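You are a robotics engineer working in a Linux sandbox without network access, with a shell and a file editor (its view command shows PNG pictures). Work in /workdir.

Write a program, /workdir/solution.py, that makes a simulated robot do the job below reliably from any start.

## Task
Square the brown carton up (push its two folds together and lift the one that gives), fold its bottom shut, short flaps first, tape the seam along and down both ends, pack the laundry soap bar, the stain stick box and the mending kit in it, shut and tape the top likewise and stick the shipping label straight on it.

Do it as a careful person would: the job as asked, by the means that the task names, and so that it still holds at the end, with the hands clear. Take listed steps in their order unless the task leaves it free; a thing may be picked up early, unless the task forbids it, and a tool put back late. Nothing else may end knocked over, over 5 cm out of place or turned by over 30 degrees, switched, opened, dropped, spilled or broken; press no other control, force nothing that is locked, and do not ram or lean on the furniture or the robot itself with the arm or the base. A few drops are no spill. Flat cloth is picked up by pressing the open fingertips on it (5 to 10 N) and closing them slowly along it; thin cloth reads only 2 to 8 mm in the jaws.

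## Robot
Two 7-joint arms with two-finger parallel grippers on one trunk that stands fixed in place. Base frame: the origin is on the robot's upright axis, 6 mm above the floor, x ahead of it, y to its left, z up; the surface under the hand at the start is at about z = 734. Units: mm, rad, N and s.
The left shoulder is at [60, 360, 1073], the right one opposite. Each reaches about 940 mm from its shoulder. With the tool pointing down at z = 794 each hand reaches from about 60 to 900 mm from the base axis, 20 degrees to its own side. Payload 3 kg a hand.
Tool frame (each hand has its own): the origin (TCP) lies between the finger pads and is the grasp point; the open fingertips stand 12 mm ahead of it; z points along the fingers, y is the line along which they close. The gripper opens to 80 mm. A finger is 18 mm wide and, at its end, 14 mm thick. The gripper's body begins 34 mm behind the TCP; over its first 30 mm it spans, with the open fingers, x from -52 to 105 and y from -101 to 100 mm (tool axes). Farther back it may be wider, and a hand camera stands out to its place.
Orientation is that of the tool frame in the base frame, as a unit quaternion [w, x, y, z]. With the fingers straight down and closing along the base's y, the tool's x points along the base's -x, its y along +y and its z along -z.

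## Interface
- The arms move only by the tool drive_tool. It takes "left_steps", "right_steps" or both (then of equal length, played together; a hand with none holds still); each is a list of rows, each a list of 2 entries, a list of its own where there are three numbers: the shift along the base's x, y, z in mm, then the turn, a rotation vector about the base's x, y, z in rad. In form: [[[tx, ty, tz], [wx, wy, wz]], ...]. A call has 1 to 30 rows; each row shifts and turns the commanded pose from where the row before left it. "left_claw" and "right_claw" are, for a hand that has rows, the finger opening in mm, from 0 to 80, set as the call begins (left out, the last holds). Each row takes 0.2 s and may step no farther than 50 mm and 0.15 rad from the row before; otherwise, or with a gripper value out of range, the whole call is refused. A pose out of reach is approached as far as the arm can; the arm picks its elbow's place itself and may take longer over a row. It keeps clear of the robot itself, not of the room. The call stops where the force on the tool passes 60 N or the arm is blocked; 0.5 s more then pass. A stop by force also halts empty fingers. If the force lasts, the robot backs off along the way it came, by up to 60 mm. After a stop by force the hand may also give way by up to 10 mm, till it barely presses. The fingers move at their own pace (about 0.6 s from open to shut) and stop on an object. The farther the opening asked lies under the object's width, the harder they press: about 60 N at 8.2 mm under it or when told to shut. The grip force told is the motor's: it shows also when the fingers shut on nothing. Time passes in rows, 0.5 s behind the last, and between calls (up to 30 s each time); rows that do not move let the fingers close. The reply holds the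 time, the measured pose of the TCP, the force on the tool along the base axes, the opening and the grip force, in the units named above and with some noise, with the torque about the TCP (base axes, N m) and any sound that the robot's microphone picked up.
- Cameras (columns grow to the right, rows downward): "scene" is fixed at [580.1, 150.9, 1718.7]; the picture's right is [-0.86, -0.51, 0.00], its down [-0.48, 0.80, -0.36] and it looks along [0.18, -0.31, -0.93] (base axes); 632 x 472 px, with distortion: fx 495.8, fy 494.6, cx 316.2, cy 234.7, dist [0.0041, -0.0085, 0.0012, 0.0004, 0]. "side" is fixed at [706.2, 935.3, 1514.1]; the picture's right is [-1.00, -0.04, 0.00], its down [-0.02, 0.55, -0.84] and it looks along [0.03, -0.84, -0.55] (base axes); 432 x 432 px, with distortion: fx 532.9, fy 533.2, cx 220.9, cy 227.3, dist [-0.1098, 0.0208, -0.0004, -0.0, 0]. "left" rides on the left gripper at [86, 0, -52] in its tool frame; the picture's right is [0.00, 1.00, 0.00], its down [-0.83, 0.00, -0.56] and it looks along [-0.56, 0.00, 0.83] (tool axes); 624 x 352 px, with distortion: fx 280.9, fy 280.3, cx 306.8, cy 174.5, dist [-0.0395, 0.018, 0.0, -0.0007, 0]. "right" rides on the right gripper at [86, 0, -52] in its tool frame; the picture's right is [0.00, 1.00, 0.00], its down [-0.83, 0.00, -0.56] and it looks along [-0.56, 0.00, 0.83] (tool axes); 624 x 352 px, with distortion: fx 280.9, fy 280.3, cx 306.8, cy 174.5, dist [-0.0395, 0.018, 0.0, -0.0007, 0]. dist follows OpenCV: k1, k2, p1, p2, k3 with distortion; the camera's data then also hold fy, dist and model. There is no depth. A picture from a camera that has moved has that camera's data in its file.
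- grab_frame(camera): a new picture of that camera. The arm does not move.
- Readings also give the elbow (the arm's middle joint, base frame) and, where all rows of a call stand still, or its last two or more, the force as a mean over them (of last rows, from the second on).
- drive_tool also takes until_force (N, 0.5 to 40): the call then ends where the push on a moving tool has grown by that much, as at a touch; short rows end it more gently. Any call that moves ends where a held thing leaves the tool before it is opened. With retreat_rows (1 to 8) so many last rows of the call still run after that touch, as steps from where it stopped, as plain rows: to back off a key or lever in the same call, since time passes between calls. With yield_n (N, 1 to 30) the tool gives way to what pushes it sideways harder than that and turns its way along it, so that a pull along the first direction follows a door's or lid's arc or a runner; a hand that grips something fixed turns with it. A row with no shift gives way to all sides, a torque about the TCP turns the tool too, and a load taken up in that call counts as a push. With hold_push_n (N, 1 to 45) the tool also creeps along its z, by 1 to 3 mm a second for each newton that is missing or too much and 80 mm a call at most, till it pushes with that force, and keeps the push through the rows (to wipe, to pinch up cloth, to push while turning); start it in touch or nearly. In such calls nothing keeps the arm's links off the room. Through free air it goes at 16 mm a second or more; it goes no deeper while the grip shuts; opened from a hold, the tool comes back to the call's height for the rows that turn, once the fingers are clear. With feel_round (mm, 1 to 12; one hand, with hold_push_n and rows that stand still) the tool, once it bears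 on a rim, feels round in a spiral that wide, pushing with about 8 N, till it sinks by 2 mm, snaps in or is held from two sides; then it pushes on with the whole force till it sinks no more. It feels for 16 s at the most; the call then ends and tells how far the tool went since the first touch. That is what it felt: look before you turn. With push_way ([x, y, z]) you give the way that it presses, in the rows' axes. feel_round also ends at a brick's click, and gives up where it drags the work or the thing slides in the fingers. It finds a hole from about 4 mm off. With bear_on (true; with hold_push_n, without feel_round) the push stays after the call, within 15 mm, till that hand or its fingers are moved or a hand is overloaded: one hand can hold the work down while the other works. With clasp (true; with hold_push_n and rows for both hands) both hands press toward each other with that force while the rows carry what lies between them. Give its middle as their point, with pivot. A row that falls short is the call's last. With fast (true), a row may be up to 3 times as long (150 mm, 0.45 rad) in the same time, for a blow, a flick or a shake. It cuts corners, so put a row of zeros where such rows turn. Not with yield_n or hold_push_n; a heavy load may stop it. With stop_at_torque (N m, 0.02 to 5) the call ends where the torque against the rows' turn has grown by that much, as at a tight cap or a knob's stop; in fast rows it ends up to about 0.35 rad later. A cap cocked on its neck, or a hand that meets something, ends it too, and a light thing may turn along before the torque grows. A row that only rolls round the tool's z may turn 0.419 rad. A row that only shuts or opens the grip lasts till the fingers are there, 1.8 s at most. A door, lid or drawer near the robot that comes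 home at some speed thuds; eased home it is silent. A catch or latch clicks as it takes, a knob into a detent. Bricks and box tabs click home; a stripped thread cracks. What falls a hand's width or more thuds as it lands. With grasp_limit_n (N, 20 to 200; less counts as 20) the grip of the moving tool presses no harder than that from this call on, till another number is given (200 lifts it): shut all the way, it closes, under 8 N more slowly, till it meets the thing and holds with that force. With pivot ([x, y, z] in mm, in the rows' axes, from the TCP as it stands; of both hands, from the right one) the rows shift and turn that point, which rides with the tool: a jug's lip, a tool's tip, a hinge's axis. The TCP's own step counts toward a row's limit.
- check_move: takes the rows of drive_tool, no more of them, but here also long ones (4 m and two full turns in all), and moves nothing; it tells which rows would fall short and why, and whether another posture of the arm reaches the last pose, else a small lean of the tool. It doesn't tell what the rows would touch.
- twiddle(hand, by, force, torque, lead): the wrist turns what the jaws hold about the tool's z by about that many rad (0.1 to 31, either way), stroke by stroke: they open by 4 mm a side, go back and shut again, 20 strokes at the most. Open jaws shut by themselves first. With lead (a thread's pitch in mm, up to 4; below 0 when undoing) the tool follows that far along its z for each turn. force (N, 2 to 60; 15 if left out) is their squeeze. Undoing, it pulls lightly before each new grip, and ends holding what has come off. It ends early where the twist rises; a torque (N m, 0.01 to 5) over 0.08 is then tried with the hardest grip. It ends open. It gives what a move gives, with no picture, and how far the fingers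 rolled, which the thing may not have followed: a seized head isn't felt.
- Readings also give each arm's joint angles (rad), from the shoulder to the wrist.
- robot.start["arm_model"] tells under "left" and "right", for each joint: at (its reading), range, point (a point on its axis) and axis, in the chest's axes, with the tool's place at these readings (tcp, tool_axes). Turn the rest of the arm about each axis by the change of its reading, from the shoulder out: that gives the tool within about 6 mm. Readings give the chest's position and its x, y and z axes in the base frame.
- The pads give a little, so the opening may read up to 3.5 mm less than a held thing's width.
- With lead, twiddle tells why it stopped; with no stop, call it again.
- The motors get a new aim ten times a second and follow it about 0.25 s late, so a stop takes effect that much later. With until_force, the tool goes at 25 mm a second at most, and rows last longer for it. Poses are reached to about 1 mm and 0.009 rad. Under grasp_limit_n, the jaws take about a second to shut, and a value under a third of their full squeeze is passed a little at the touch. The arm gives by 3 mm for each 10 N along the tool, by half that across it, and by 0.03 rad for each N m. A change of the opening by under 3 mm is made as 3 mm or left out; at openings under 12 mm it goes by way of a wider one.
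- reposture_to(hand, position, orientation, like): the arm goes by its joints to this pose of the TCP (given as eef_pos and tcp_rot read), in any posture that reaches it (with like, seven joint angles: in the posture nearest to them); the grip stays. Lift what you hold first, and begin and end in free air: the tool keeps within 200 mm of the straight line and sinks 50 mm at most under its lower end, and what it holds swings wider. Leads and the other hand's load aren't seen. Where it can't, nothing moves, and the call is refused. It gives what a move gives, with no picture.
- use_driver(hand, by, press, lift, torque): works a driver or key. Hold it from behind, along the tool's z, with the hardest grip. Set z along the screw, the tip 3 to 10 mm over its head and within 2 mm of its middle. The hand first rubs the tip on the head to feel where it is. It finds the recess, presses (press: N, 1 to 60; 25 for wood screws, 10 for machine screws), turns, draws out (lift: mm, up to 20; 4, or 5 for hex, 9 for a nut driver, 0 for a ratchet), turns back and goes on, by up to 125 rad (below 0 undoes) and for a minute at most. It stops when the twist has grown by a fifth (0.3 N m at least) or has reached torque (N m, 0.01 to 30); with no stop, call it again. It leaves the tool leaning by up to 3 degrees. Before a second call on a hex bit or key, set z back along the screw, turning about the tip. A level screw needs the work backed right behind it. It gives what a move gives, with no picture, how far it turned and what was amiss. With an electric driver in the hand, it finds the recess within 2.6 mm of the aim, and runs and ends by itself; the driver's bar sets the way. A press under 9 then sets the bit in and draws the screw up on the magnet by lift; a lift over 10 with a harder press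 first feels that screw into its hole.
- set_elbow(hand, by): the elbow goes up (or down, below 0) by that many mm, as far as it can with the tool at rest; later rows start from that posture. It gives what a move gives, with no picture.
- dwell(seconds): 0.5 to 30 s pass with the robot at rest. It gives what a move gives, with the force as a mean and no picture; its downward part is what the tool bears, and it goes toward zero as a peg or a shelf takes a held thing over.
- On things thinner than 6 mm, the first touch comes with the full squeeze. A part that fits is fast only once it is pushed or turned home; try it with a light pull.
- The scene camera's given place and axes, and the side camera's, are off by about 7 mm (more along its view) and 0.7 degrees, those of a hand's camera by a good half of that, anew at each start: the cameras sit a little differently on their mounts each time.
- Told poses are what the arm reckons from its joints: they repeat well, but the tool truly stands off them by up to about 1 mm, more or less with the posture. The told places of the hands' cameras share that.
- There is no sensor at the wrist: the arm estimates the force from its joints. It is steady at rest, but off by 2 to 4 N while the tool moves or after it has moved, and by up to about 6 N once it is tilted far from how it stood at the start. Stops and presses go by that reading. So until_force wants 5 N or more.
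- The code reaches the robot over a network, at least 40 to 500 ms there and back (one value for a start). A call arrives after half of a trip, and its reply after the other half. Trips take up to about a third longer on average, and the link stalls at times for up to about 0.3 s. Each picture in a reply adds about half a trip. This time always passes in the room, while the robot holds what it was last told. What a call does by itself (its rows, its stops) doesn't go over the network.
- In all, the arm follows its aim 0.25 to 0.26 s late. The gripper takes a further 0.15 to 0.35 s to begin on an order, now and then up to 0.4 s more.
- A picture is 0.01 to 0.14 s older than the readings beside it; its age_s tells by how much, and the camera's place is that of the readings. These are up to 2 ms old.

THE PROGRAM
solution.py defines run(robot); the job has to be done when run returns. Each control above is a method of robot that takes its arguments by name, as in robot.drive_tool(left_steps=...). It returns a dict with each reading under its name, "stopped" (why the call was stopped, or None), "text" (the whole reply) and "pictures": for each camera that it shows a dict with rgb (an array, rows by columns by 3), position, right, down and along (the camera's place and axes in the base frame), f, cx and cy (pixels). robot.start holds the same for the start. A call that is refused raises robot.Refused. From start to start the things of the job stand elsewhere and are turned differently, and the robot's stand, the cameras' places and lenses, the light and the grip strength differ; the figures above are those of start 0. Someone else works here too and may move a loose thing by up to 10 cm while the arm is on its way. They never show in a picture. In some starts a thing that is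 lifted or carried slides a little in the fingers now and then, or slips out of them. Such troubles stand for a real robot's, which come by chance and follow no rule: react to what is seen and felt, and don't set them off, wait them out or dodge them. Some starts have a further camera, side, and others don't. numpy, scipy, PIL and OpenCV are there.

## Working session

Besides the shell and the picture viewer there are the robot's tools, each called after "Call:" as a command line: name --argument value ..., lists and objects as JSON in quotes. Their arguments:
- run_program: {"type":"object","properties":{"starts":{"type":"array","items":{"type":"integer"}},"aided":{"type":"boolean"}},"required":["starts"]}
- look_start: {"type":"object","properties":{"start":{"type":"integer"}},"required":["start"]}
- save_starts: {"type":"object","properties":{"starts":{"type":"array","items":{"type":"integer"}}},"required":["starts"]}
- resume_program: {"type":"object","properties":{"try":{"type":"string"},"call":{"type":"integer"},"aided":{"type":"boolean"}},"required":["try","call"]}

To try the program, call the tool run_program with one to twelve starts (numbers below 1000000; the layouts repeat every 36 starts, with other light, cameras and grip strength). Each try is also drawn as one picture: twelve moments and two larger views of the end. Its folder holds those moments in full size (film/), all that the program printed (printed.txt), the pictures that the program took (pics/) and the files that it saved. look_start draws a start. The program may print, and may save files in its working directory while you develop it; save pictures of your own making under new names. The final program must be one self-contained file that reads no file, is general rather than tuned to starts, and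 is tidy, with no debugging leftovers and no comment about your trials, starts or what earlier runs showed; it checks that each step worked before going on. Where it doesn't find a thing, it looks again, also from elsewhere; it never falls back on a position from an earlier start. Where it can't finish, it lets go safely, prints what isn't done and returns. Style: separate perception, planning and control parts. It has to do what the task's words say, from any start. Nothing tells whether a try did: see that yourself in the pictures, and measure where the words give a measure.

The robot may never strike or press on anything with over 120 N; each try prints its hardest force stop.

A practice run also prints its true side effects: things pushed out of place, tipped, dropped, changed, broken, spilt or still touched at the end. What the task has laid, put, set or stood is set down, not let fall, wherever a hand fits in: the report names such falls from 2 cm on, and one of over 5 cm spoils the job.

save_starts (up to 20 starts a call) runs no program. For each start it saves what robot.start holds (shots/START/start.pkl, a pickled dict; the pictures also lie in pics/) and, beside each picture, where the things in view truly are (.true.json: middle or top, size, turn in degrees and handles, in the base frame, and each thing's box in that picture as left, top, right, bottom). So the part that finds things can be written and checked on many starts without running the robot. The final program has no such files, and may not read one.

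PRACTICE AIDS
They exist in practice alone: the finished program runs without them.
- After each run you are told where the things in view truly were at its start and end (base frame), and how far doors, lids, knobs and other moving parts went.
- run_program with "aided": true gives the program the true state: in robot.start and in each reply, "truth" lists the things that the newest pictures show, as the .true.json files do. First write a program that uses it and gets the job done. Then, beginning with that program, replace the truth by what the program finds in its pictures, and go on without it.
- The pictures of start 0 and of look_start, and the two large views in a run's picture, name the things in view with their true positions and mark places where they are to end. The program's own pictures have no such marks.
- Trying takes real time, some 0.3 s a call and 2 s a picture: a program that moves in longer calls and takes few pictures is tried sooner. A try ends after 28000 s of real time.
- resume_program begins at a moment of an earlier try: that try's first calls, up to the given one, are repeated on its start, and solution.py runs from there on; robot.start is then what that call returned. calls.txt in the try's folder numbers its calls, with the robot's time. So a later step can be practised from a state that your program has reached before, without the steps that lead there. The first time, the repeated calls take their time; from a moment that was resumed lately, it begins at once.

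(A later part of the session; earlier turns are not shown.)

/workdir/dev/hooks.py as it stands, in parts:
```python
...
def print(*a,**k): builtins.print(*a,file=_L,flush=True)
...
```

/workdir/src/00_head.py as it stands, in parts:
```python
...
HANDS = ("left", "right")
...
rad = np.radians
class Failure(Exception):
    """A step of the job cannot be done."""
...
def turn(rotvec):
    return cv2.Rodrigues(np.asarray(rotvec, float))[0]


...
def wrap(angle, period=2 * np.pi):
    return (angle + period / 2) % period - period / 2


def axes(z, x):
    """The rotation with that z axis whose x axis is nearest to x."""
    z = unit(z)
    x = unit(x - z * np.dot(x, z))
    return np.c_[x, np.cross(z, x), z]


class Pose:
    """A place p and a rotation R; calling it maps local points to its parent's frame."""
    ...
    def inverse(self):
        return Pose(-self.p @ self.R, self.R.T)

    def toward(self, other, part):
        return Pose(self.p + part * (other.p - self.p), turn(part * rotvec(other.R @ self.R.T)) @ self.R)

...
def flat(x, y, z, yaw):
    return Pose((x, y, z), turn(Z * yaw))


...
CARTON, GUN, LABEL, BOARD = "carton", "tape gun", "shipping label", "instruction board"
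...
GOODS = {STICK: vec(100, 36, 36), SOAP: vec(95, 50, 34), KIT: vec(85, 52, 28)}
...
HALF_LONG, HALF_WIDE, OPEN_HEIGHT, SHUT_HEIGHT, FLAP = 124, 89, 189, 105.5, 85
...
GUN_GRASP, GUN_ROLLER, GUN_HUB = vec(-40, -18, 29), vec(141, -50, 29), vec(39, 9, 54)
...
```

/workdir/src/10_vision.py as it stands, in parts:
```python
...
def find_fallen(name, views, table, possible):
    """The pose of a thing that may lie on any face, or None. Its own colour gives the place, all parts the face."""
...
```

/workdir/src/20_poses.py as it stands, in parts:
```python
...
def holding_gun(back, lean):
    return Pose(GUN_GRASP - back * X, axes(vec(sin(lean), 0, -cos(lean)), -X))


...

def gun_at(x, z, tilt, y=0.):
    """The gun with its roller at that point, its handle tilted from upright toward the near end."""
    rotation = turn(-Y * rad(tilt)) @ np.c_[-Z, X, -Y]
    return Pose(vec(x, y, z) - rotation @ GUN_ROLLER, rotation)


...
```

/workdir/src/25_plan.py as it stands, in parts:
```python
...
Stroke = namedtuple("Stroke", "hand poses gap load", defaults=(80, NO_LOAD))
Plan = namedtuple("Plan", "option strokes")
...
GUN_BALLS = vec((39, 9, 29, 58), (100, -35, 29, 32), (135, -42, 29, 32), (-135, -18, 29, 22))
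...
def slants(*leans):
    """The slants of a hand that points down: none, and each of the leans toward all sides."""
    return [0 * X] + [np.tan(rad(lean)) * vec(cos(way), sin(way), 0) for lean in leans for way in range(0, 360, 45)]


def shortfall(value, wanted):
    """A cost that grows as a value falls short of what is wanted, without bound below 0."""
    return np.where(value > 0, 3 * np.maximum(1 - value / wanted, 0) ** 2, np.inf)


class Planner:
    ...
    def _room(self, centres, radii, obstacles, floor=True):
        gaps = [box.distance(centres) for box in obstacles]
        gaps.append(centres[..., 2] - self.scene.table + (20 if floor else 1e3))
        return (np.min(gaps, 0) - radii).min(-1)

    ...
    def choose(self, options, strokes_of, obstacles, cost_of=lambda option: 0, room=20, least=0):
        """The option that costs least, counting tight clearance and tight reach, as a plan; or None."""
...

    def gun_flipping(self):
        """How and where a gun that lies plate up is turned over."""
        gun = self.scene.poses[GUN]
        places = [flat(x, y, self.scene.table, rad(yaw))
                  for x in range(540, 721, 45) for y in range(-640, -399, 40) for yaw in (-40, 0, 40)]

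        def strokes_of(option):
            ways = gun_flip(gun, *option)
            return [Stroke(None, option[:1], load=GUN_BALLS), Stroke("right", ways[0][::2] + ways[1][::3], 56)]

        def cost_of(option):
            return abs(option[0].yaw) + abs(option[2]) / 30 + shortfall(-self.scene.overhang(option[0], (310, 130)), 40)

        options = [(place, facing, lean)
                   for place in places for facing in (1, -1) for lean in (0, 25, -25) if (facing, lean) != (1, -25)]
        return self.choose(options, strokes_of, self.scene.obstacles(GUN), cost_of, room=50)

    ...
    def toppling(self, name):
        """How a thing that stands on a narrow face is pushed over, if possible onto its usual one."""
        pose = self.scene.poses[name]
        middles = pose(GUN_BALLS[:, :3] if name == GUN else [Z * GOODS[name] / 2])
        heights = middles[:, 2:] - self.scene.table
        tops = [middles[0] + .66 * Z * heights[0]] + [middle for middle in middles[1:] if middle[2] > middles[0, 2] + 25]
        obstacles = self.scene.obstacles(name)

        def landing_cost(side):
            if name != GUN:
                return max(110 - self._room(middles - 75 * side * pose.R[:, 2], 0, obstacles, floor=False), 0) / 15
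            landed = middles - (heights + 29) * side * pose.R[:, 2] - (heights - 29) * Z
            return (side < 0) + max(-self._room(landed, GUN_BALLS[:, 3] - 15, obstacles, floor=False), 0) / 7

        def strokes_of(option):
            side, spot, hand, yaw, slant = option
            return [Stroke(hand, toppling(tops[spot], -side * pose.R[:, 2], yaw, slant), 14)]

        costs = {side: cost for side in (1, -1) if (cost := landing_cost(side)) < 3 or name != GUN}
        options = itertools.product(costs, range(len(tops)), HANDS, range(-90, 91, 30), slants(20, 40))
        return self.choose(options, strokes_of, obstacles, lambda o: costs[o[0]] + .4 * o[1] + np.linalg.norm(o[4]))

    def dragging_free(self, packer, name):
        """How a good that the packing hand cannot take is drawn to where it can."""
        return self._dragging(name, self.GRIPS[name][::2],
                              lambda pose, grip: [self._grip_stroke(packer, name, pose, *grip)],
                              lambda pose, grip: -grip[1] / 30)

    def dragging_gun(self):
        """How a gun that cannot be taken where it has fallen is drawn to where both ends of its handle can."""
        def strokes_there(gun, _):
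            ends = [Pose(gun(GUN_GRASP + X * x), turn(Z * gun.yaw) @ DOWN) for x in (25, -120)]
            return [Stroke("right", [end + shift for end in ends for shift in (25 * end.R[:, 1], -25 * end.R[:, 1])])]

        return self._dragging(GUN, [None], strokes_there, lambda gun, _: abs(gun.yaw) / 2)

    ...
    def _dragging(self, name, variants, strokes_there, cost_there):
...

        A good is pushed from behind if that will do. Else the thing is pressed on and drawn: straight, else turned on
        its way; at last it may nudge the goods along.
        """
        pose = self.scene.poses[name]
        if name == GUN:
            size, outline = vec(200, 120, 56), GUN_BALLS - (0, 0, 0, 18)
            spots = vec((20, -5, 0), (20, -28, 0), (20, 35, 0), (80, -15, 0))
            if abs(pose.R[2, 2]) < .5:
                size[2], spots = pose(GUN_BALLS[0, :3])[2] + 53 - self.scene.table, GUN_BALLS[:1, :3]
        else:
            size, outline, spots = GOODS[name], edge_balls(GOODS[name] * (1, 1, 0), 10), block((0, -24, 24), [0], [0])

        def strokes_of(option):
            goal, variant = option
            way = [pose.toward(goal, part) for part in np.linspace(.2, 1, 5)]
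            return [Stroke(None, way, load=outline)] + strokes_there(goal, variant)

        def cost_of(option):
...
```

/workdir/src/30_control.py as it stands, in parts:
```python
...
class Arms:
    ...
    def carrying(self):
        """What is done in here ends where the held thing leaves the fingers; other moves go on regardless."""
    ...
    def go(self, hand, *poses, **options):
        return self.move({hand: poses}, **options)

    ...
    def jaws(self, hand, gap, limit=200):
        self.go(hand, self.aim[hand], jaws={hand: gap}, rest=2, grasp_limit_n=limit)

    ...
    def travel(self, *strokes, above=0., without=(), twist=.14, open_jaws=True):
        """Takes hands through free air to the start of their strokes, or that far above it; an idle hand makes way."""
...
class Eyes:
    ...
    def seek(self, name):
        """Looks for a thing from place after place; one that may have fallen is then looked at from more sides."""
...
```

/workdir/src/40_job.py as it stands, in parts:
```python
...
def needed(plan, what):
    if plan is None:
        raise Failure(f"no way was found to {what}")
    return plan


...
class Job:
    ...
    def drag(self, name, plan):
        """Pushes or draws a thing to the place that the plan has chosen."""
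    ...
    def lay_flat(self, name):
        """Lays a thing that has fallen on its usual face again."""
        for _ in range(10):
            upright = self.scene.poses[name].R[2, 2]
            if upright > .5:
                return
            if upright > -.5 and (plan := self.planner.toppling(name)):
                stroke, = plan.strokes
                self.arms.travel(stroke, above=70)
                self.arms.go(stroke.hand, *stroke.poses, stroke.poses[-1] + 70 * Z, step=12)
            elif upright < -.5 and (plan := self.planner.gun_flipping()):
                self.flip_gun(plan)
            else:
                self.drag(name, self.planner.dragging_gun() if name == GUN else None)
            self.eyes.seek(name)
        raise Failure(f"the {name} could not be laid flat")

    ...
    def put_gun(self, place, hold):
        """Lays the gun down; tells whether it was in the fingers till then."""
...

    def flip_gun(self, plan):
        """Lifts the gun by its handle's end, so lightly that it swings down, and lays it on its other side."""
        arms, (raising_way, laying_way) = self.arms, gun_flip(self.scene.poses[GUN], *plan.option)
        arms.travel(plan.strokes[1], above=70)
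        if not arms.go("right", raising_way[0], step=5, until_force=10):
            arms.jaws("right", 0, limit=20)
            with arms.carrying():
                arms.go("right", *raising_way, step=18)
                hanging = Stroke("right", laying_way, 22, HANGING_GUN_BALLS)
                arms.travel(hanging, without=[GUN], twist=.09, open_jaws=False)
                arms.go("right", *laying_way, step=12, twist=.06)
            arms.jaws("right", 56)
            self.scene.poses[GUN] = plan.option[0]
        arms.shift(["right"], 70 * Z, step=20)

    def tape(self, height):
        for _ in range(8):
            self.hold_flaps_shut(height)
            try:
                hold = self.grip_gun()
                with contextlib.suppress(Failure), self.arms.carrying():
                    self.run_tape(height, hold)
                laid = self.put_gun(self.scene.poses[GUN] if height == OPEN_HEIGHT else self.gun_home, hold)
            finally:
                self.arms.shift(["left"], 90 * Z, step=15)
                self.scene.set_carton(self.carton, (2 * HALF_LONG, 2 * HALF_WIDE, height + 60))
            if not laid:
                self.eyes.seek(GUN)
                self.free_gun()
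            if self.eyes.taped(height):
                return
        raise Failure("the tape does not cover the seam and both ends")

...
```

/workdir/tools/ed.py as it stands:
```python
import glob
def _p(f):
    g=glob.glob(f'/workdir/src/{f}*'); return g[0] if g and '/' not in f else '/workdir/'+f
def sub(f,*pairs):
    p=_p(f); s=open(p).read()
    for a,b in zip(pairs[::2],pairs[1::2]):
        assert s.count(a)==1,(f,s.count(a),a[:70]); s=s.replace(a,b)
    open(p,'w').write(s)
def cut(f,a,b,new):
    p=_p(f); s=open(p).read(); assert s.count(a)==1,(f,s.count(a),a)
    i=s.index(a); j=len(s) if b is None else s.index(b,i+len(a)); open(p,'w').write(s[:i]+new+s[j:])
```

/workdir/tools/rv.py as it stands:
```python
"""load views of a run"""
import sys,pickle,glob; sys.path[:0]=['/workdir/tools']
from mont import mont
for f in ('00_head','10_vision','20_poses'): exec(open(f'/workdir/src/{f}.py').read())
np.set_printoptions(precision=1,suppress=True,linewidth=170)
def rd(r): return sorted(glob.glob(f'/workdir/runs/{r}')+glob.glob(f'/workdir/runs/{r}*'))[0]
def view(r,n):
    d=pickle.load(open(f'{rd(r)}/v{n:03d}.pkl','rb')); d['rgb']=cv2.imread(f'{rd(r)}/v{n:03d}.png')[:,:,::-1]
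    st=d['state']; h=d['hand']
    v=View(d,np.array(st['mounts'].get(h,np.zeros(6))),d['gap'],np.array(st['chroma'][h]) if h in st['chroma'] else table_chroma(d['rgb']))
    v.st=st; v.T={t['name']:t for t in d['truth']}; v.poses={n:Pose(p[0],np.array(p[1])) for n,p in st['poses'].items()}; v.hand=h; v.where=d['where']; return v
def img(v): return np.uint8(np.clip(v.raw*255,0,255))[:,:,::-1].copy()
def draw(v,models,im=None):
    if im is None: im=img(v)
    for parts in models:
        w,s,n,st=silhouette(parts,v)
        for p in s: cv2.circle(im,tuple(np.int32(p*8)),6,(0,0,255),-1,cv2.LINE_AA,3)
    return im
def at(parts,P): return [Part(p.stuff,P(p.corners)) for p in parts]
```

View /workdir/v/a.png

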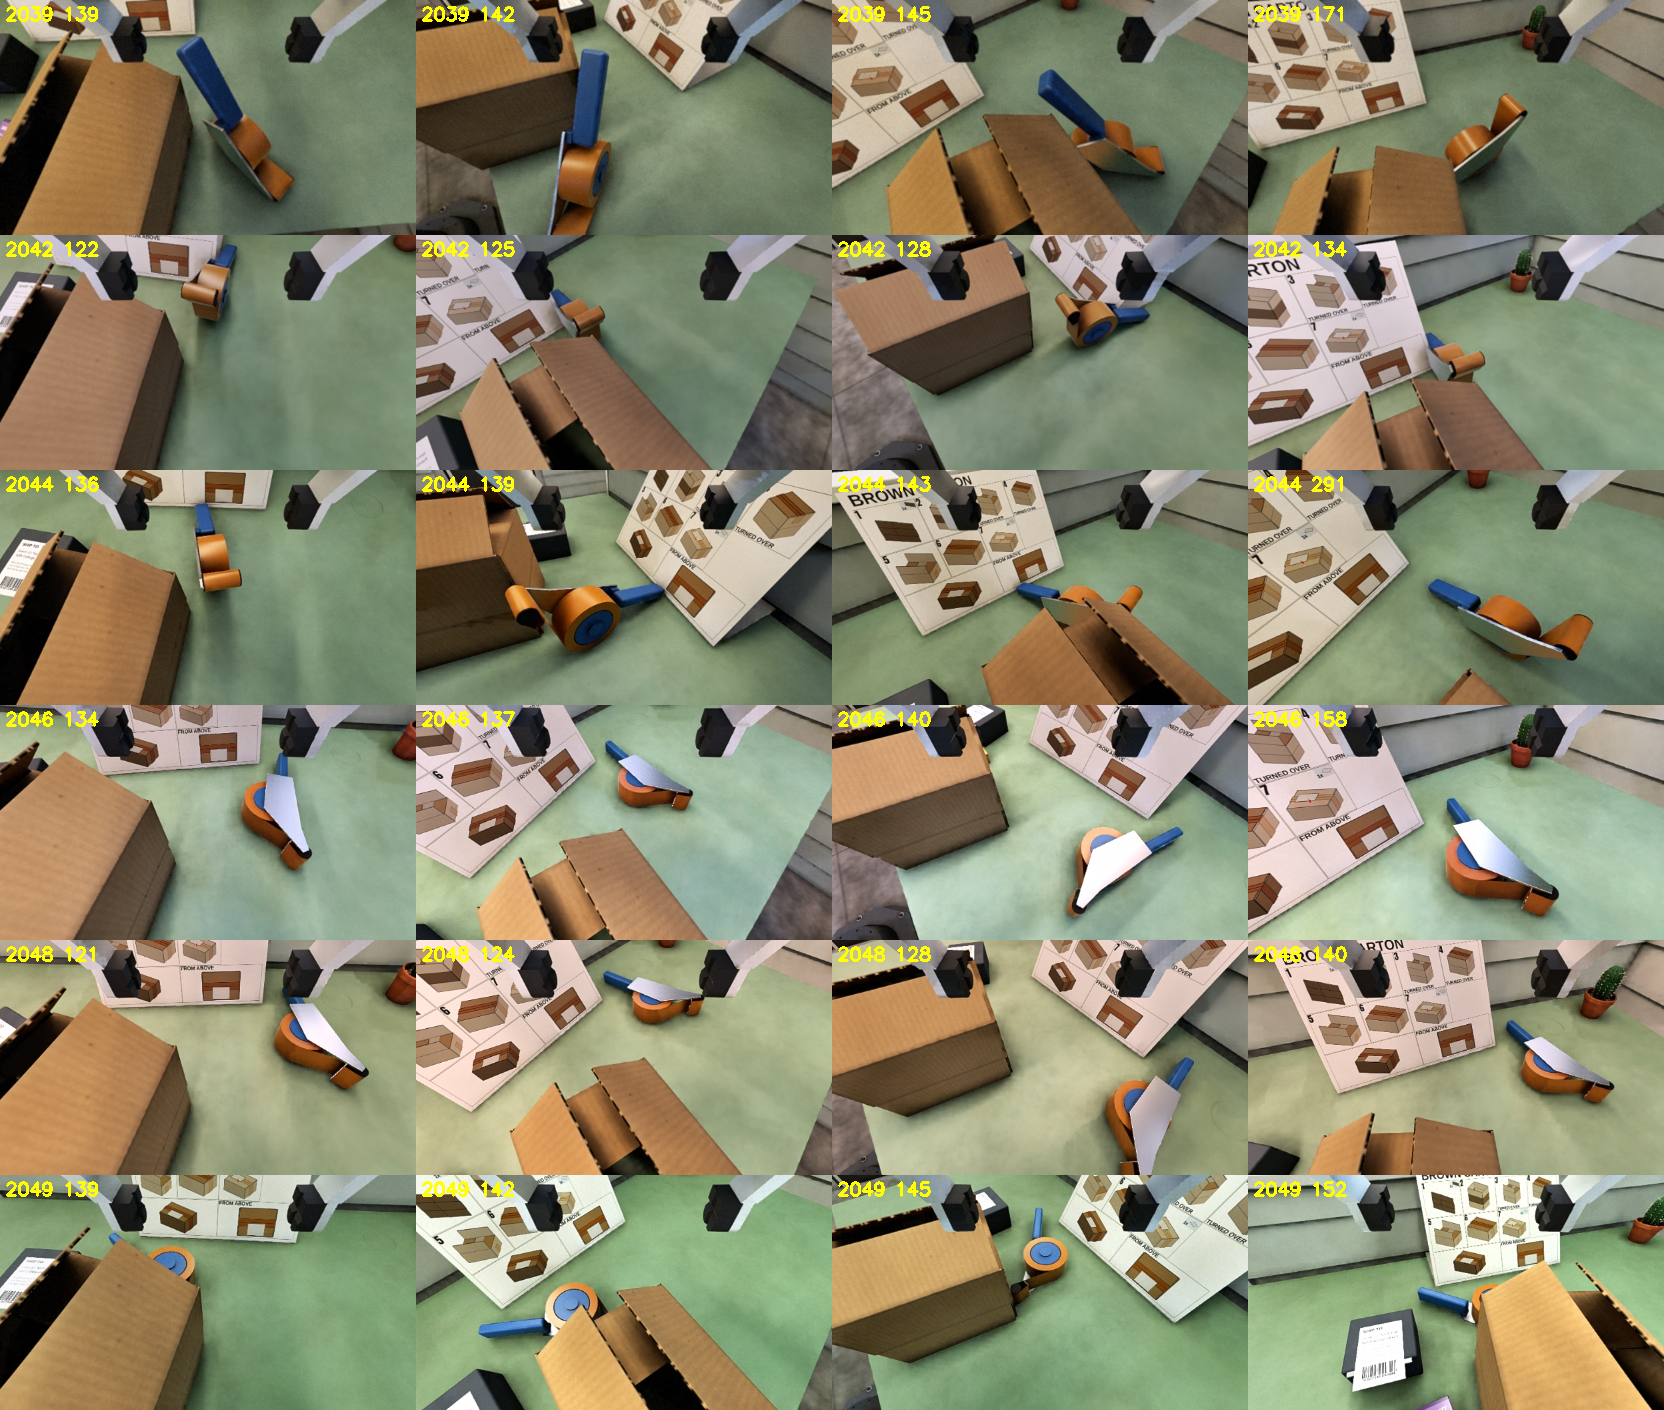

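```bash
cd /workdir && cp -r src bak/src_112 && cat > /tmp/t6.py <<'EOF'
from ed import *
cut('25_plan','''        """How a thing that stands on a narrow face is pushed over, if possible onto its usual one."""''','''    def dragging_free(''','''        """How a good that stands on a narrow face is pushed over."""
        pose, obstacles = self.scene.poses[name], self.scene.obstacles(name)
        middle = pose(Z * GOODS[name] / 2)
        top = middle + .66 * Z * (middle[2] - self.scene.table)
        rooms = {side: self._room(middle - 75 * side * pose.R.T[2:], 0, obstacles, floor=False) for side in (1, -1)}

        def strokes_of(option):
            side, hand, yaw, slant = option
            return [Stroke(hand, toppling(top, -side * pose.R[:, 2], yaw, slant), 14)]

        return self.choose(itertools.product(rooms, HANDS, range(-90, 91, 30), slants(20, 40)), strokes_of, obstacles,
                           lambda o: max(110 - rooms[o[0]], 0) / 15 + np.linalg.norm(o[3]))

''')
sub('25_plan','''            if abs(pose.R[2, 2]) < .5:
                size[2], spots = pose(GUN_BALLS[0, :3])[2] + 53 - self.scene.table, GUN_BALLS[:1, :3]
''','',
'''    def gun_flipping(self):
        """How and where a gun that lies plate up is turned over."""
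        gun = self.scene.poses[GUN]
        places = [flat(x, y, self.scene.table, rad(yaw))
                  for x in range(540, 721, 45) for y in range(-640, -399, 40) for yaw in (-40, 0, 40)]
''','''    def _gun_places(self, yaws):
        return [flat(x, y, self.scene.table, rad(yaw))
                for x in range(540, 721, 45) for y in range(-640, -399, 40) for yaw in yaws]

    def _gun_pinch(self):
        gun = self.scene.poses[GUN]
        spots = (GUN_HUB + 36 * gun.R[2], GUN_ROLLER, GUN_GRASP - 50 * X)
        holds = {pinching_gun(gun, spot, lean, side): rank / 4 + abs(lean) / 60
                 for rank, spot in enumerate(spots) for lean in range(-60, 61, 15) for side in (1, -1)}
        return self.choose(holds, lambda hold: [Stroke("right", [gun @ hold @ Pose(-Z * off) for off in (60, 30, 0)])],
                           self.scene.obstacles(), holds.get, room=5, least=3)

    def gun_righting(self):
        """How a gun that stands on an edge is pinched, slid into the open and tipped onto its plate."""
        gun, pinch = self.scene.poses[GUN], self._gun_pinch()

        def strokes_of(way):
            return [Stroke(None, way[2:], load=GUN_BALLS), Stroke("right", [way[-1] @ holding_gun(0, 8)], 56),
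                    Stroke("right", [pose @ pinch.option for pose in way[:-1]])]

        def cost_of(way):
            overhang = max(self.scene.overhang(Pose(pose(ball[:3])), (0, 0)) for pose in way[5:] for ball in GUN_BALLS)
            return abs(way[-1].yaw) / 2 + shortfall(-overhang, 60)

        ways = [gun_tipping(gun, foot) for foot in self._gun_places(range(0, 360, 30))]
        plan = pinch and self.choose(ways, strokes_of, self.scene.obstacles(GUN), cost_of, room=40, least=-15)
        return plan and Plan(plan.option[-1], [pinch.strokes[0], plan.strokes[-1]])

    def gun_flipping(self):
        """How and where a gun that lies plate up is turned over."""
        gun, places = self.scene.poses[GUN], self._gun_places((-40, 0, 40))
''')
sub('20_poses','''def gun_at(x, z''','''def pinching_gun(gun, spot, lean, side):
    """The fingers on the sides of a gun that stands on an edge; the hand leans along the gun."""
    ahead = turn(Z * rad(lean)) @ -gun.R[2]
    return Pose((*spot[:2], GUN_GRASP[2]), axes(ahead, side * np.cross(Z, ahead)))


def gun_tipping(gun, goal):
    """The poses of a gun that stands on an edge while its foot slides to the goal and turns, and it tips over."""
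    foot = Pose((*gun(GUN_HUB * (1, 1, 0))[:2], goal.p[2]), axes(Z, np.cross(gun.R[:, 2], Z)))
    arrived = Pose(goal.p + 4 * Z, foot.R)
    way = [foot.toward(arrived, part) for part in np.linspace(0, 1, 6)]
    way += [arrived.toward(goal + 4 * Z, part) for part in (.25, .5, .75, 1)]
    way += [goal @ Pose(Z * up, turn(X * rad(angle))) for up, angle in ((4, 45), (0, 90))]
    return [pose @ foot.inverse() @ gun for pose in way]


def gun_at(x, z''')
cut('40_job','''            if upright > -.5 and (plan := self.planner.toppling(name)):''','''            self.eyes.seek(name)
        raise Failure(f"the {name} could not be laid flat")''','''            if name != GUN:
                stroke, = needed(self.planner.toppling(name), f"push the {name} over").strokes
                self.arms.travel(stroke, above=70)
                self.arms.go(stroke.hand, *stroke.poses, stroke.poses[-1] + 70 * Z, step=12)
            elif upright > -.5:
                self.right_gun(needed(self.planner.gun_righting(), "take the fallen tape gun"))
            elif plan := self.planner.gun_flipping():
                self.flip_gun(plan)
            else:
                self.drag(GUN, self.planner.dragging_gun())
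''')
sub('40_job','''    def flip_gun(self, plan):''','''    def right_gun(self, plan):
        """Pinches the gun that stands on an edge, slides it into the open and tips it onto its plate."""
        arms, (pinch, slide) = self.arms, plan.strokes
        arms.travel(pinch._replace(poses=pinch.poses + slide.poses))
        if not arms.go("right", pinch.poses[-1], step=5, until_force=10):
            arms.jaws("right", 0)
            with contextlib.suppress(FellShort), arms.carrying():
                arms.go("right", *slide.poses, step=12, twist=.06)
                self.scene.poses[GUN] = plan.option
            arms.jaws("right", 80)
        arms.go("right", arms.aim["right"] @ Pose(-70 * Z), step=8)

    def flip_gun(self, plan):''',
'''    def tape(self, height):
        for _ in range(8):''','''    def tape(self, height):
        place = self.scene.poses[GUN]
        for _ in range(8):''',
'''self.put_gun(self.scene.poses[GUN] if height == OPEN_HEIGHT''','''self.put_gun(place if height == OPEN_HEIGHT''')
EOF
./py /tmp/t6.py; echo gun_righting >> dev/trace.txt; ls tools | tr '\n' ' '; cat > tools/gf.py <<'EOF'
"""regression of find_fallen(GUN) on single views with truth"""
from rv import *
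import re,time
from multiprocessing import Pool
cases=[]
for r in sorted(glob.glob('/workdir/runs/*/log.txt')):
    run=r.split('/')[-2]
    if int(run[:3])<80: continue
    L=open(r).read().split('\n'); k=0; mine=[]
    for i,l in enumerate(L):
        m=re.match(r'\[(\d+)\] snap<look PIC right.*tape:',l)
        if m and any('find_fallen tape' in x for x in L[i+1:i+6]): mine.append((run,int(m[1])))
    cases+=mine[:10] if run>='112' else mine[:3]
def one(c):
    try: v=view(*c)
    except Exception as e: return None
    t=v.T['blue tape gun']; t0=time.time()
    g=find_fallen(GUN,[v],v.st['table'],lambda p:p[0]<1150 and p[0]>300)
    if g is None: return c,'none',t.get('tilt',0),time.time()-t0
    d=np.linalg.norm(g(0,0,29)-t['centre']); tilt=np.degrees(np.arccos(g.R[2,2].clip(-1,1)))
    return c,'ok' if d<25 and abs(tilt-t.get('tilt',0))<20 and abs(wrap(np.degrees(g.yaw)-t['yaw'],360))<15 else f'wrong{d:.0f}',t.get('tilt',0),time.time()-t0
if __name__=='__main__':
    R=[r for r in Pool(2).map(one,cases) if r]
    print(len(R),'ok',sum(r[1]=='ok' for r in R),'none',sum(r[1]=='none' for r in R),'t',np.mean([r[3] for r in R]))
    print(' '.join(f"{r[0][0][:3]}_{r[0][0][9:]}:{r[0][1]}={r[1]}/t{r[2]:.0f}" for r in R if r[1]!='ok'))
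EOF
time ./py tools/gf.py; sed -n '7,18p;84,131p' src/10_vision.py
```

```text
aa.py ch.py crop.py cs.py data.py ed.py ends.py fg.py fgo.py fv.py gm.py gr.py hs.py inside.py lay.py mklay.py mont.py mr.py ortho.py pp.py pv.py rl.sh rv.py slips.py st.py sv.py tg.py tg2.py top.py wrapl.py 94 ok 69 none 22 t 0.6022896031115917
093_53:130=none/t90 093_53:136=none/t90 098_53:131=none/t175 101_53:115=wrong64/t53 101_53:119=none/t53 101_53:122=wrong56/t53 109_2033:587=none/t0 112_2039:152=none/t90 112_2039:155=none/t90 112_2039:158=none/t90 112_2039:161=none/t90 112_2039:167=none/t90 112_2039:171=none/t90 112_2042:125=none/t90 112_2042:134=none/t90 112_2044:143=none/t90 112_2044:156=none/t90 112_2044:159=none/t90 112_2044:162=none/t90 112_2044:165=none/t90 112_2044:171=none/t90 112_2046:134=none/t176 112_2046:149=none/t175 112_2046:158=none/t174 112_2049:139=wrong112/t0
# For each colour, its range of hues and its least saturation.
HUES = {"table": (68, 146, .09), "brown": (8, 42, .30), "amber": (36, 42, .6), "yellow": (42, 64, .33),
        "mint": (120, 197, .14), "teal": (138, 197, .25), "blue": (198, 245, .28), "purple": (255, 330, .15)}
EVIDENCE = {
    "anything": (1, {}),
    "card": (-.6, {"table": -1, "yellow": .3, "brown": 1}),
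    "blue": (-1, {"blue": 1}),
    "roll": (-.3, {"table": -1, "brown": 1, "blue": .3}),
    "label": (-1, {"white": 1}),
    "feeder": (.3, {"table": -1, "brown": -1, "yellow": -1, "dark": 1}),
    SOAP: (-.4, {"table": -1, "pale": .5, "brown": -.05, "amber": .7, "purple": -1, "teal": -1, "yellow": 1}),
    STICK: (-.2, {"table": -1, "pale": .5, "brown": -1, "yellow": -1, "purple": -1, "mint": .5, "teal": 1}),

    def evidence(self, stuff):
        """For each pixel, from -1 to 1, how much it looks like that stuff."""
        if stuff not in self._evidence:
            other, weights = EVIDENCE[stuff]
            image = np.float32(other) * self.seen
            for colour, weight in weights.items():
                image[self.colours[colour]] = weight
            self._evidence[stuff] = image
        return self._evidence[stuff]

    @property
    def camera(self):
        return self.told @ Pose(self.mount[:3], turn(self.mount[3:]))

    def _to_pixels(self, points):
        x, y = np.clip(points[:, :2] / np.maximum(points[:, 2:], 1), -3, 3).T
        k1, k2, p1, p2, k3 = self.dist
        r = np.minimum(x * x + y * y, 2.2)
        gain = 1 + r * (k1 + r * (k2 + r * k3))
        bent = np.c_[x * gain + 2 * p1 * x * y + p2 * (r + 2 * x * x), y * gain + 2 * p2 * x * y + p1 * (r + 2 * y * y)]
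        return bent * self.focal + self.centre

    def project(self, points):
        points = np.asarray(points, float)
        return self._to_pixels(self.camera.local(points.reshape(-1, 3))).reshape(*points.shape[:-1], 2)

    def on_level(self, pixel, z):
        """The point at height z that shows at that pixel."""
        matrix = np.r_[np.c_[np.diag(self.focal), self.centre], [Z]]
        x, y = cv2.undistortPoints(np.float64([[pixel]]), matrix, self.dist).ravel()
        origin, ray = self.camera.p, self.camera.R @ (x, y, 1)
        return origin + ray * (z - origin[2]) / min(ray[2], -1e-3)

    def at(self, image, points):
        return sample(image, self.project(points))

    def blobs(self, colour, z, most=3):
        """Where the largest patches of a colour lie, if they are at height z."""
        mask = cv2.morphologyEx(self.colours[colour].astype(np.uint8), cv2.MORPH_OPEN, np.ones((3, 3)))
        _, _, stats, middles = cv2.connectedComponentsWithStats(cv2.dilate(mask, np.ones((5, 5))))
        order = 1 + np.argsort(-stats[1:, cv2.CC_STAT_AREA])[:most]
        return [self.on_level(middles[k], z) for k in order if stats[k, cv2.CC_STAT_AREA] > 90]


def sample(image, pixels):
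    spots = np.float32(pixels).reshape(-1, pixels.shape[-2], 2)
    found = cv2.remap(np.float32(image), spots, None, cv2.INTER_LINEAR)
real	0m29.815s
user	0m57.505s
sys	0m0.430s
```

```bash
cd /workdir && wc -l src/*.py && diff -r bak/src_112 src | head -330
```

```text
   119 src/00_head.py
   580 src/10_vision.py
   246 src/20_poses.py
   775 src/25_plan.py
   415 src/30_control.py
   637 src/40_job.py
  2772 total
diff -r bak/src_112/20_poses.py src/20_poses.py
116a117,132
> def pinching_gun(gun, spot, lean, side):
>     """The fingers on the sides of a gun that stands on an edge; the hand leans along the gun."""
>     ahead = turn(Z * rad(lean)) @ -gun.R[2]
>     return Pose((*spot[:2], GUN_GRASP[2]), axes(ahead, side * np.cross(Z, ahead)))
> 
> 
> def gun_tipping(gun, goal):
>     """The poses of a gun that stands on an edge while its foot slides to the goal and turns, and it tips over."""
>     foot = Pose((*gun(GUN_HUB * (1, 1, 0))[:2], goal.p[2]), axes(Z, np.cross(gun.R[:, 2], Z)))
>     arrived = Pose(goal.p + 4 * Z, foot.R)
>     way = [foot.toward(arrived, part) for part in np.linspace(0, 1, 6)]
>     way += [arrived.toward(goal + 4 * Z, part) for part in (.25, .5, .75, 1)]
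>     way += [goal @ Pose(Z * up, turn(X * rad(angle))) for up, angle in ((4, 45), (0, 90))]
>     return [pose @ foot.inverse() @ gun for pose in way]
> 
> 
diff -r bak/src_112/25_plan.py src/25_plan.py
461a462,489
>     def _gun_places(self, yaws):
>         return [flat(x, y, self.scene.table, rad(yaw))
>                 for x in range(540, 721, 45) for y in range(-640, -399, 40) for yaw in yaws]
> 
>     def _gun_pinch(self):
>         gun = self.scene.poses[GUN]
>         spots = (GUN_HUB + 36 * gun.R[2], GUN_ROLLER, GUN_GRASP - 50 * X)
>         holds = {pinching_gun(gun, spot, lean, side): rank / 4 + abs(lean) / 60
>                  for rank, spot in enumerate(spots) for lean in range(-60, 61, 15) for side in (1, -1)}
>         return self.choose(holds, lambda hold: [Stroke("right", [gun @ hold @ Pose(-Z * off) for off in (60, 30, 0)])],
>                            self.scene.obstacles(), holds.get, room=5, least=3)
> 
>     def gun_righting(self):
>         """How a gun that stands on an edge is pinched, slid into the open and tipped onto its plate."""
>         gun, pinch = self.scene.poses[GUN], self._gun_pinch()
> 
>         def strokes_of(way):
>             return [Stroke(None, way[2:], load=GUN_BALLS), Stroke("right", [way[-1] @ holding_gun(0, 8)], 56),
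>                     Stroke("right", [pose @ pinch.option for pose in way[:-1]])]
> 
>         def cost_of(way):
>             overhang = max(self.scene.overhang(Pose(pose(ball[:3])), (0, 0)) for pose in way[5:] for ball in GUN_BALLS)
>             return abs(way[-1].yaw) / 2 + shortfall(-overhang, 60)
> 
>         ways = [gun_tipping(gun, foot) for foot in self._gun_places(range(0, 360, 30))]
>         plan = pinch and self.choose(ways, strokes_of, self.scene.obstacles(GUN), cost_of, room=40, least=-15)
>         return plan and Plan(plan.option[-1], [pinch.strokes[0], plan.strokes[-1]])
> 
464,466c492
<         gun = self.scene.poses[GUN]
<         places = [flat(x, y, self.scene.table, rad(yaw))
<                   for x in range(540, 721, 45) for y in range(-640, -399, 40) for yaw in (-40, 0, 40)]
---
>         gun, places = self.scene.poses[GUN], self._gun_places((-40, 0, 40))
626,637c652,656
<         """How a thing that stands on a narrow face is pushed over, if possible onto its usual one."""
<         pose = self.scene.poses[name]
<         middles = pose(GUN_BALLS[:, :3] if name == GUN else [Z * GOODS[name] / 2])
<         heights = middles[:, 2:] - self.scene.table
<         tops = [middles[0] + .66 * Z * heights[0]] + [middle for middle in middles[1:] if middle[2] > middles[0, 2] + 25]
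<         obstacles = self.scene.obstacles(name)
< 
<         def landing_cost(side):
<             if name != GUN:
<                 return max(110 - self._room(middles - 75 * side * pose.R[:, 2], 0, obstacles, floor=False), 0) / 15
<             landed = middles - (heights + 29) * side * pose.R[:, 2] - (heights - 29) * Z
<             return (side < 0) + max(-self._room(landed, GUN_BALLS[:, 3] - 15, obstacles, floor=False), 0) / 7
---
>         """How a good that stands on a narrow face is pushed over."""
>         pose, obstacles = self.scene.poses[name], self.scene.obstacles(name)
>         middle = pose(Z * GOODS[name] / 2)
>         top = middle + .66 * Z * (middle[2] - self.scene.table)
>         rooms = {side: self._room(middle - 75 * side * pose.R.T[2:], 0, obstacles, floor=False) for side in (1, -1)}
640,641c659,660
<             side, spot, hand, yaw, slant = option
<             return [Stroke(hand, toppling(tops[spot], -side * pose.R[:, 2], yaw, slant), 14)]
---
>             side, hand, yaw, slant = option
>             return [Stroke(hand, toppling(top, -side * pose.R[:, 2], yaw, slant), 14)]
643,645c662,663
<         costs = {side: cost for side in (1, -1) if (cost := landing_cost(side)) < 3 or name != GUN}
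<         options = itertools.product(costs, range(len(tops)), HANDS, range(-90, 91, 30), slants(20, 40))
<         return self.choose(options, strokes_of, obstacles, lambda o: costs[o[0]] + .4 * o[1] + np.linalg.norm(o[4]))
---
>         return self.choose(itertools.product(rooms, HANDS, range(-90, 91, 30), slants(20, 40)), strokes_of, obstacles,
>                            lambda o: max(110 - rooms[o[0]], 0) / 15 + np.linalg.norm(o[3]))
676,677d693
<             if abs(pose.R[2, 2]) < .5:
<                 size[2], spots = pose(GUN_BALLS[0, :3])[2] + 53 - self.scene.table, GUN_BALLS[:1, :3]
diff -r bak/src_112/40_job.py src/40_job.py
66,67c66,67
<             if upright > -.5 and (plan := self.planner.toppling(name)):
<                 stroke, = plan.strokes
---
>             if name != GUN:
>                 stroke, = needed(self.planner.toppling(name), f"push the {name} over").strokes
70c70,72
<             elif upright < -.5 and (plan := self.planner.gun_flipping()):
---
>             elif upright > -.5:
>                 self.right_gun(needed(self.planner.gun_righting(), "take the fallen tape gun"))
>             elif plan := self.planner.gun_flipping():
73c75
<                 self.drag(name, self.planner.dragging_gun() if name == GUN else None)
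---
>                 self.drag(GUN, self.planner.dragging_gun())
307a310,321
>     def right_gun(self, plan):
>         """Pinches the gun that stands on an edge, slides it into the open and tips it onto its plate."""
>         arms, (pinch, slide) = self.arms, plan.strokes
>         arms.travel(pinch._replace(poses=pinch.poses + slide.poses))
>         if not arms.go("right", pinch.poses[-1], step=5, until_force=10):
>             arms.jaws("right", 0)
>             with contextlib.suppress(FellShort), arms.carrying():
>                 arms.go("right", *slide.poses, step=12, twist=.06)
>                 self.scene.poses[GUN] = plan.option
>             arms.jaws("right", 80)
>         arms.go("right", arms.aim["right"] @ Pose(-70 * Z), step=8)
> 
323a338
>         place = self.scene.poses[GUN]
330c345
<                 laid = self.put_gun(self.scene.poses[GUN] if height == OPEN_HEIGHT else self.gun_home, hold)
---
>                 laid = self.put_gun(place if height == OPEN_HEIGHT else self.gun_home, hold)
```

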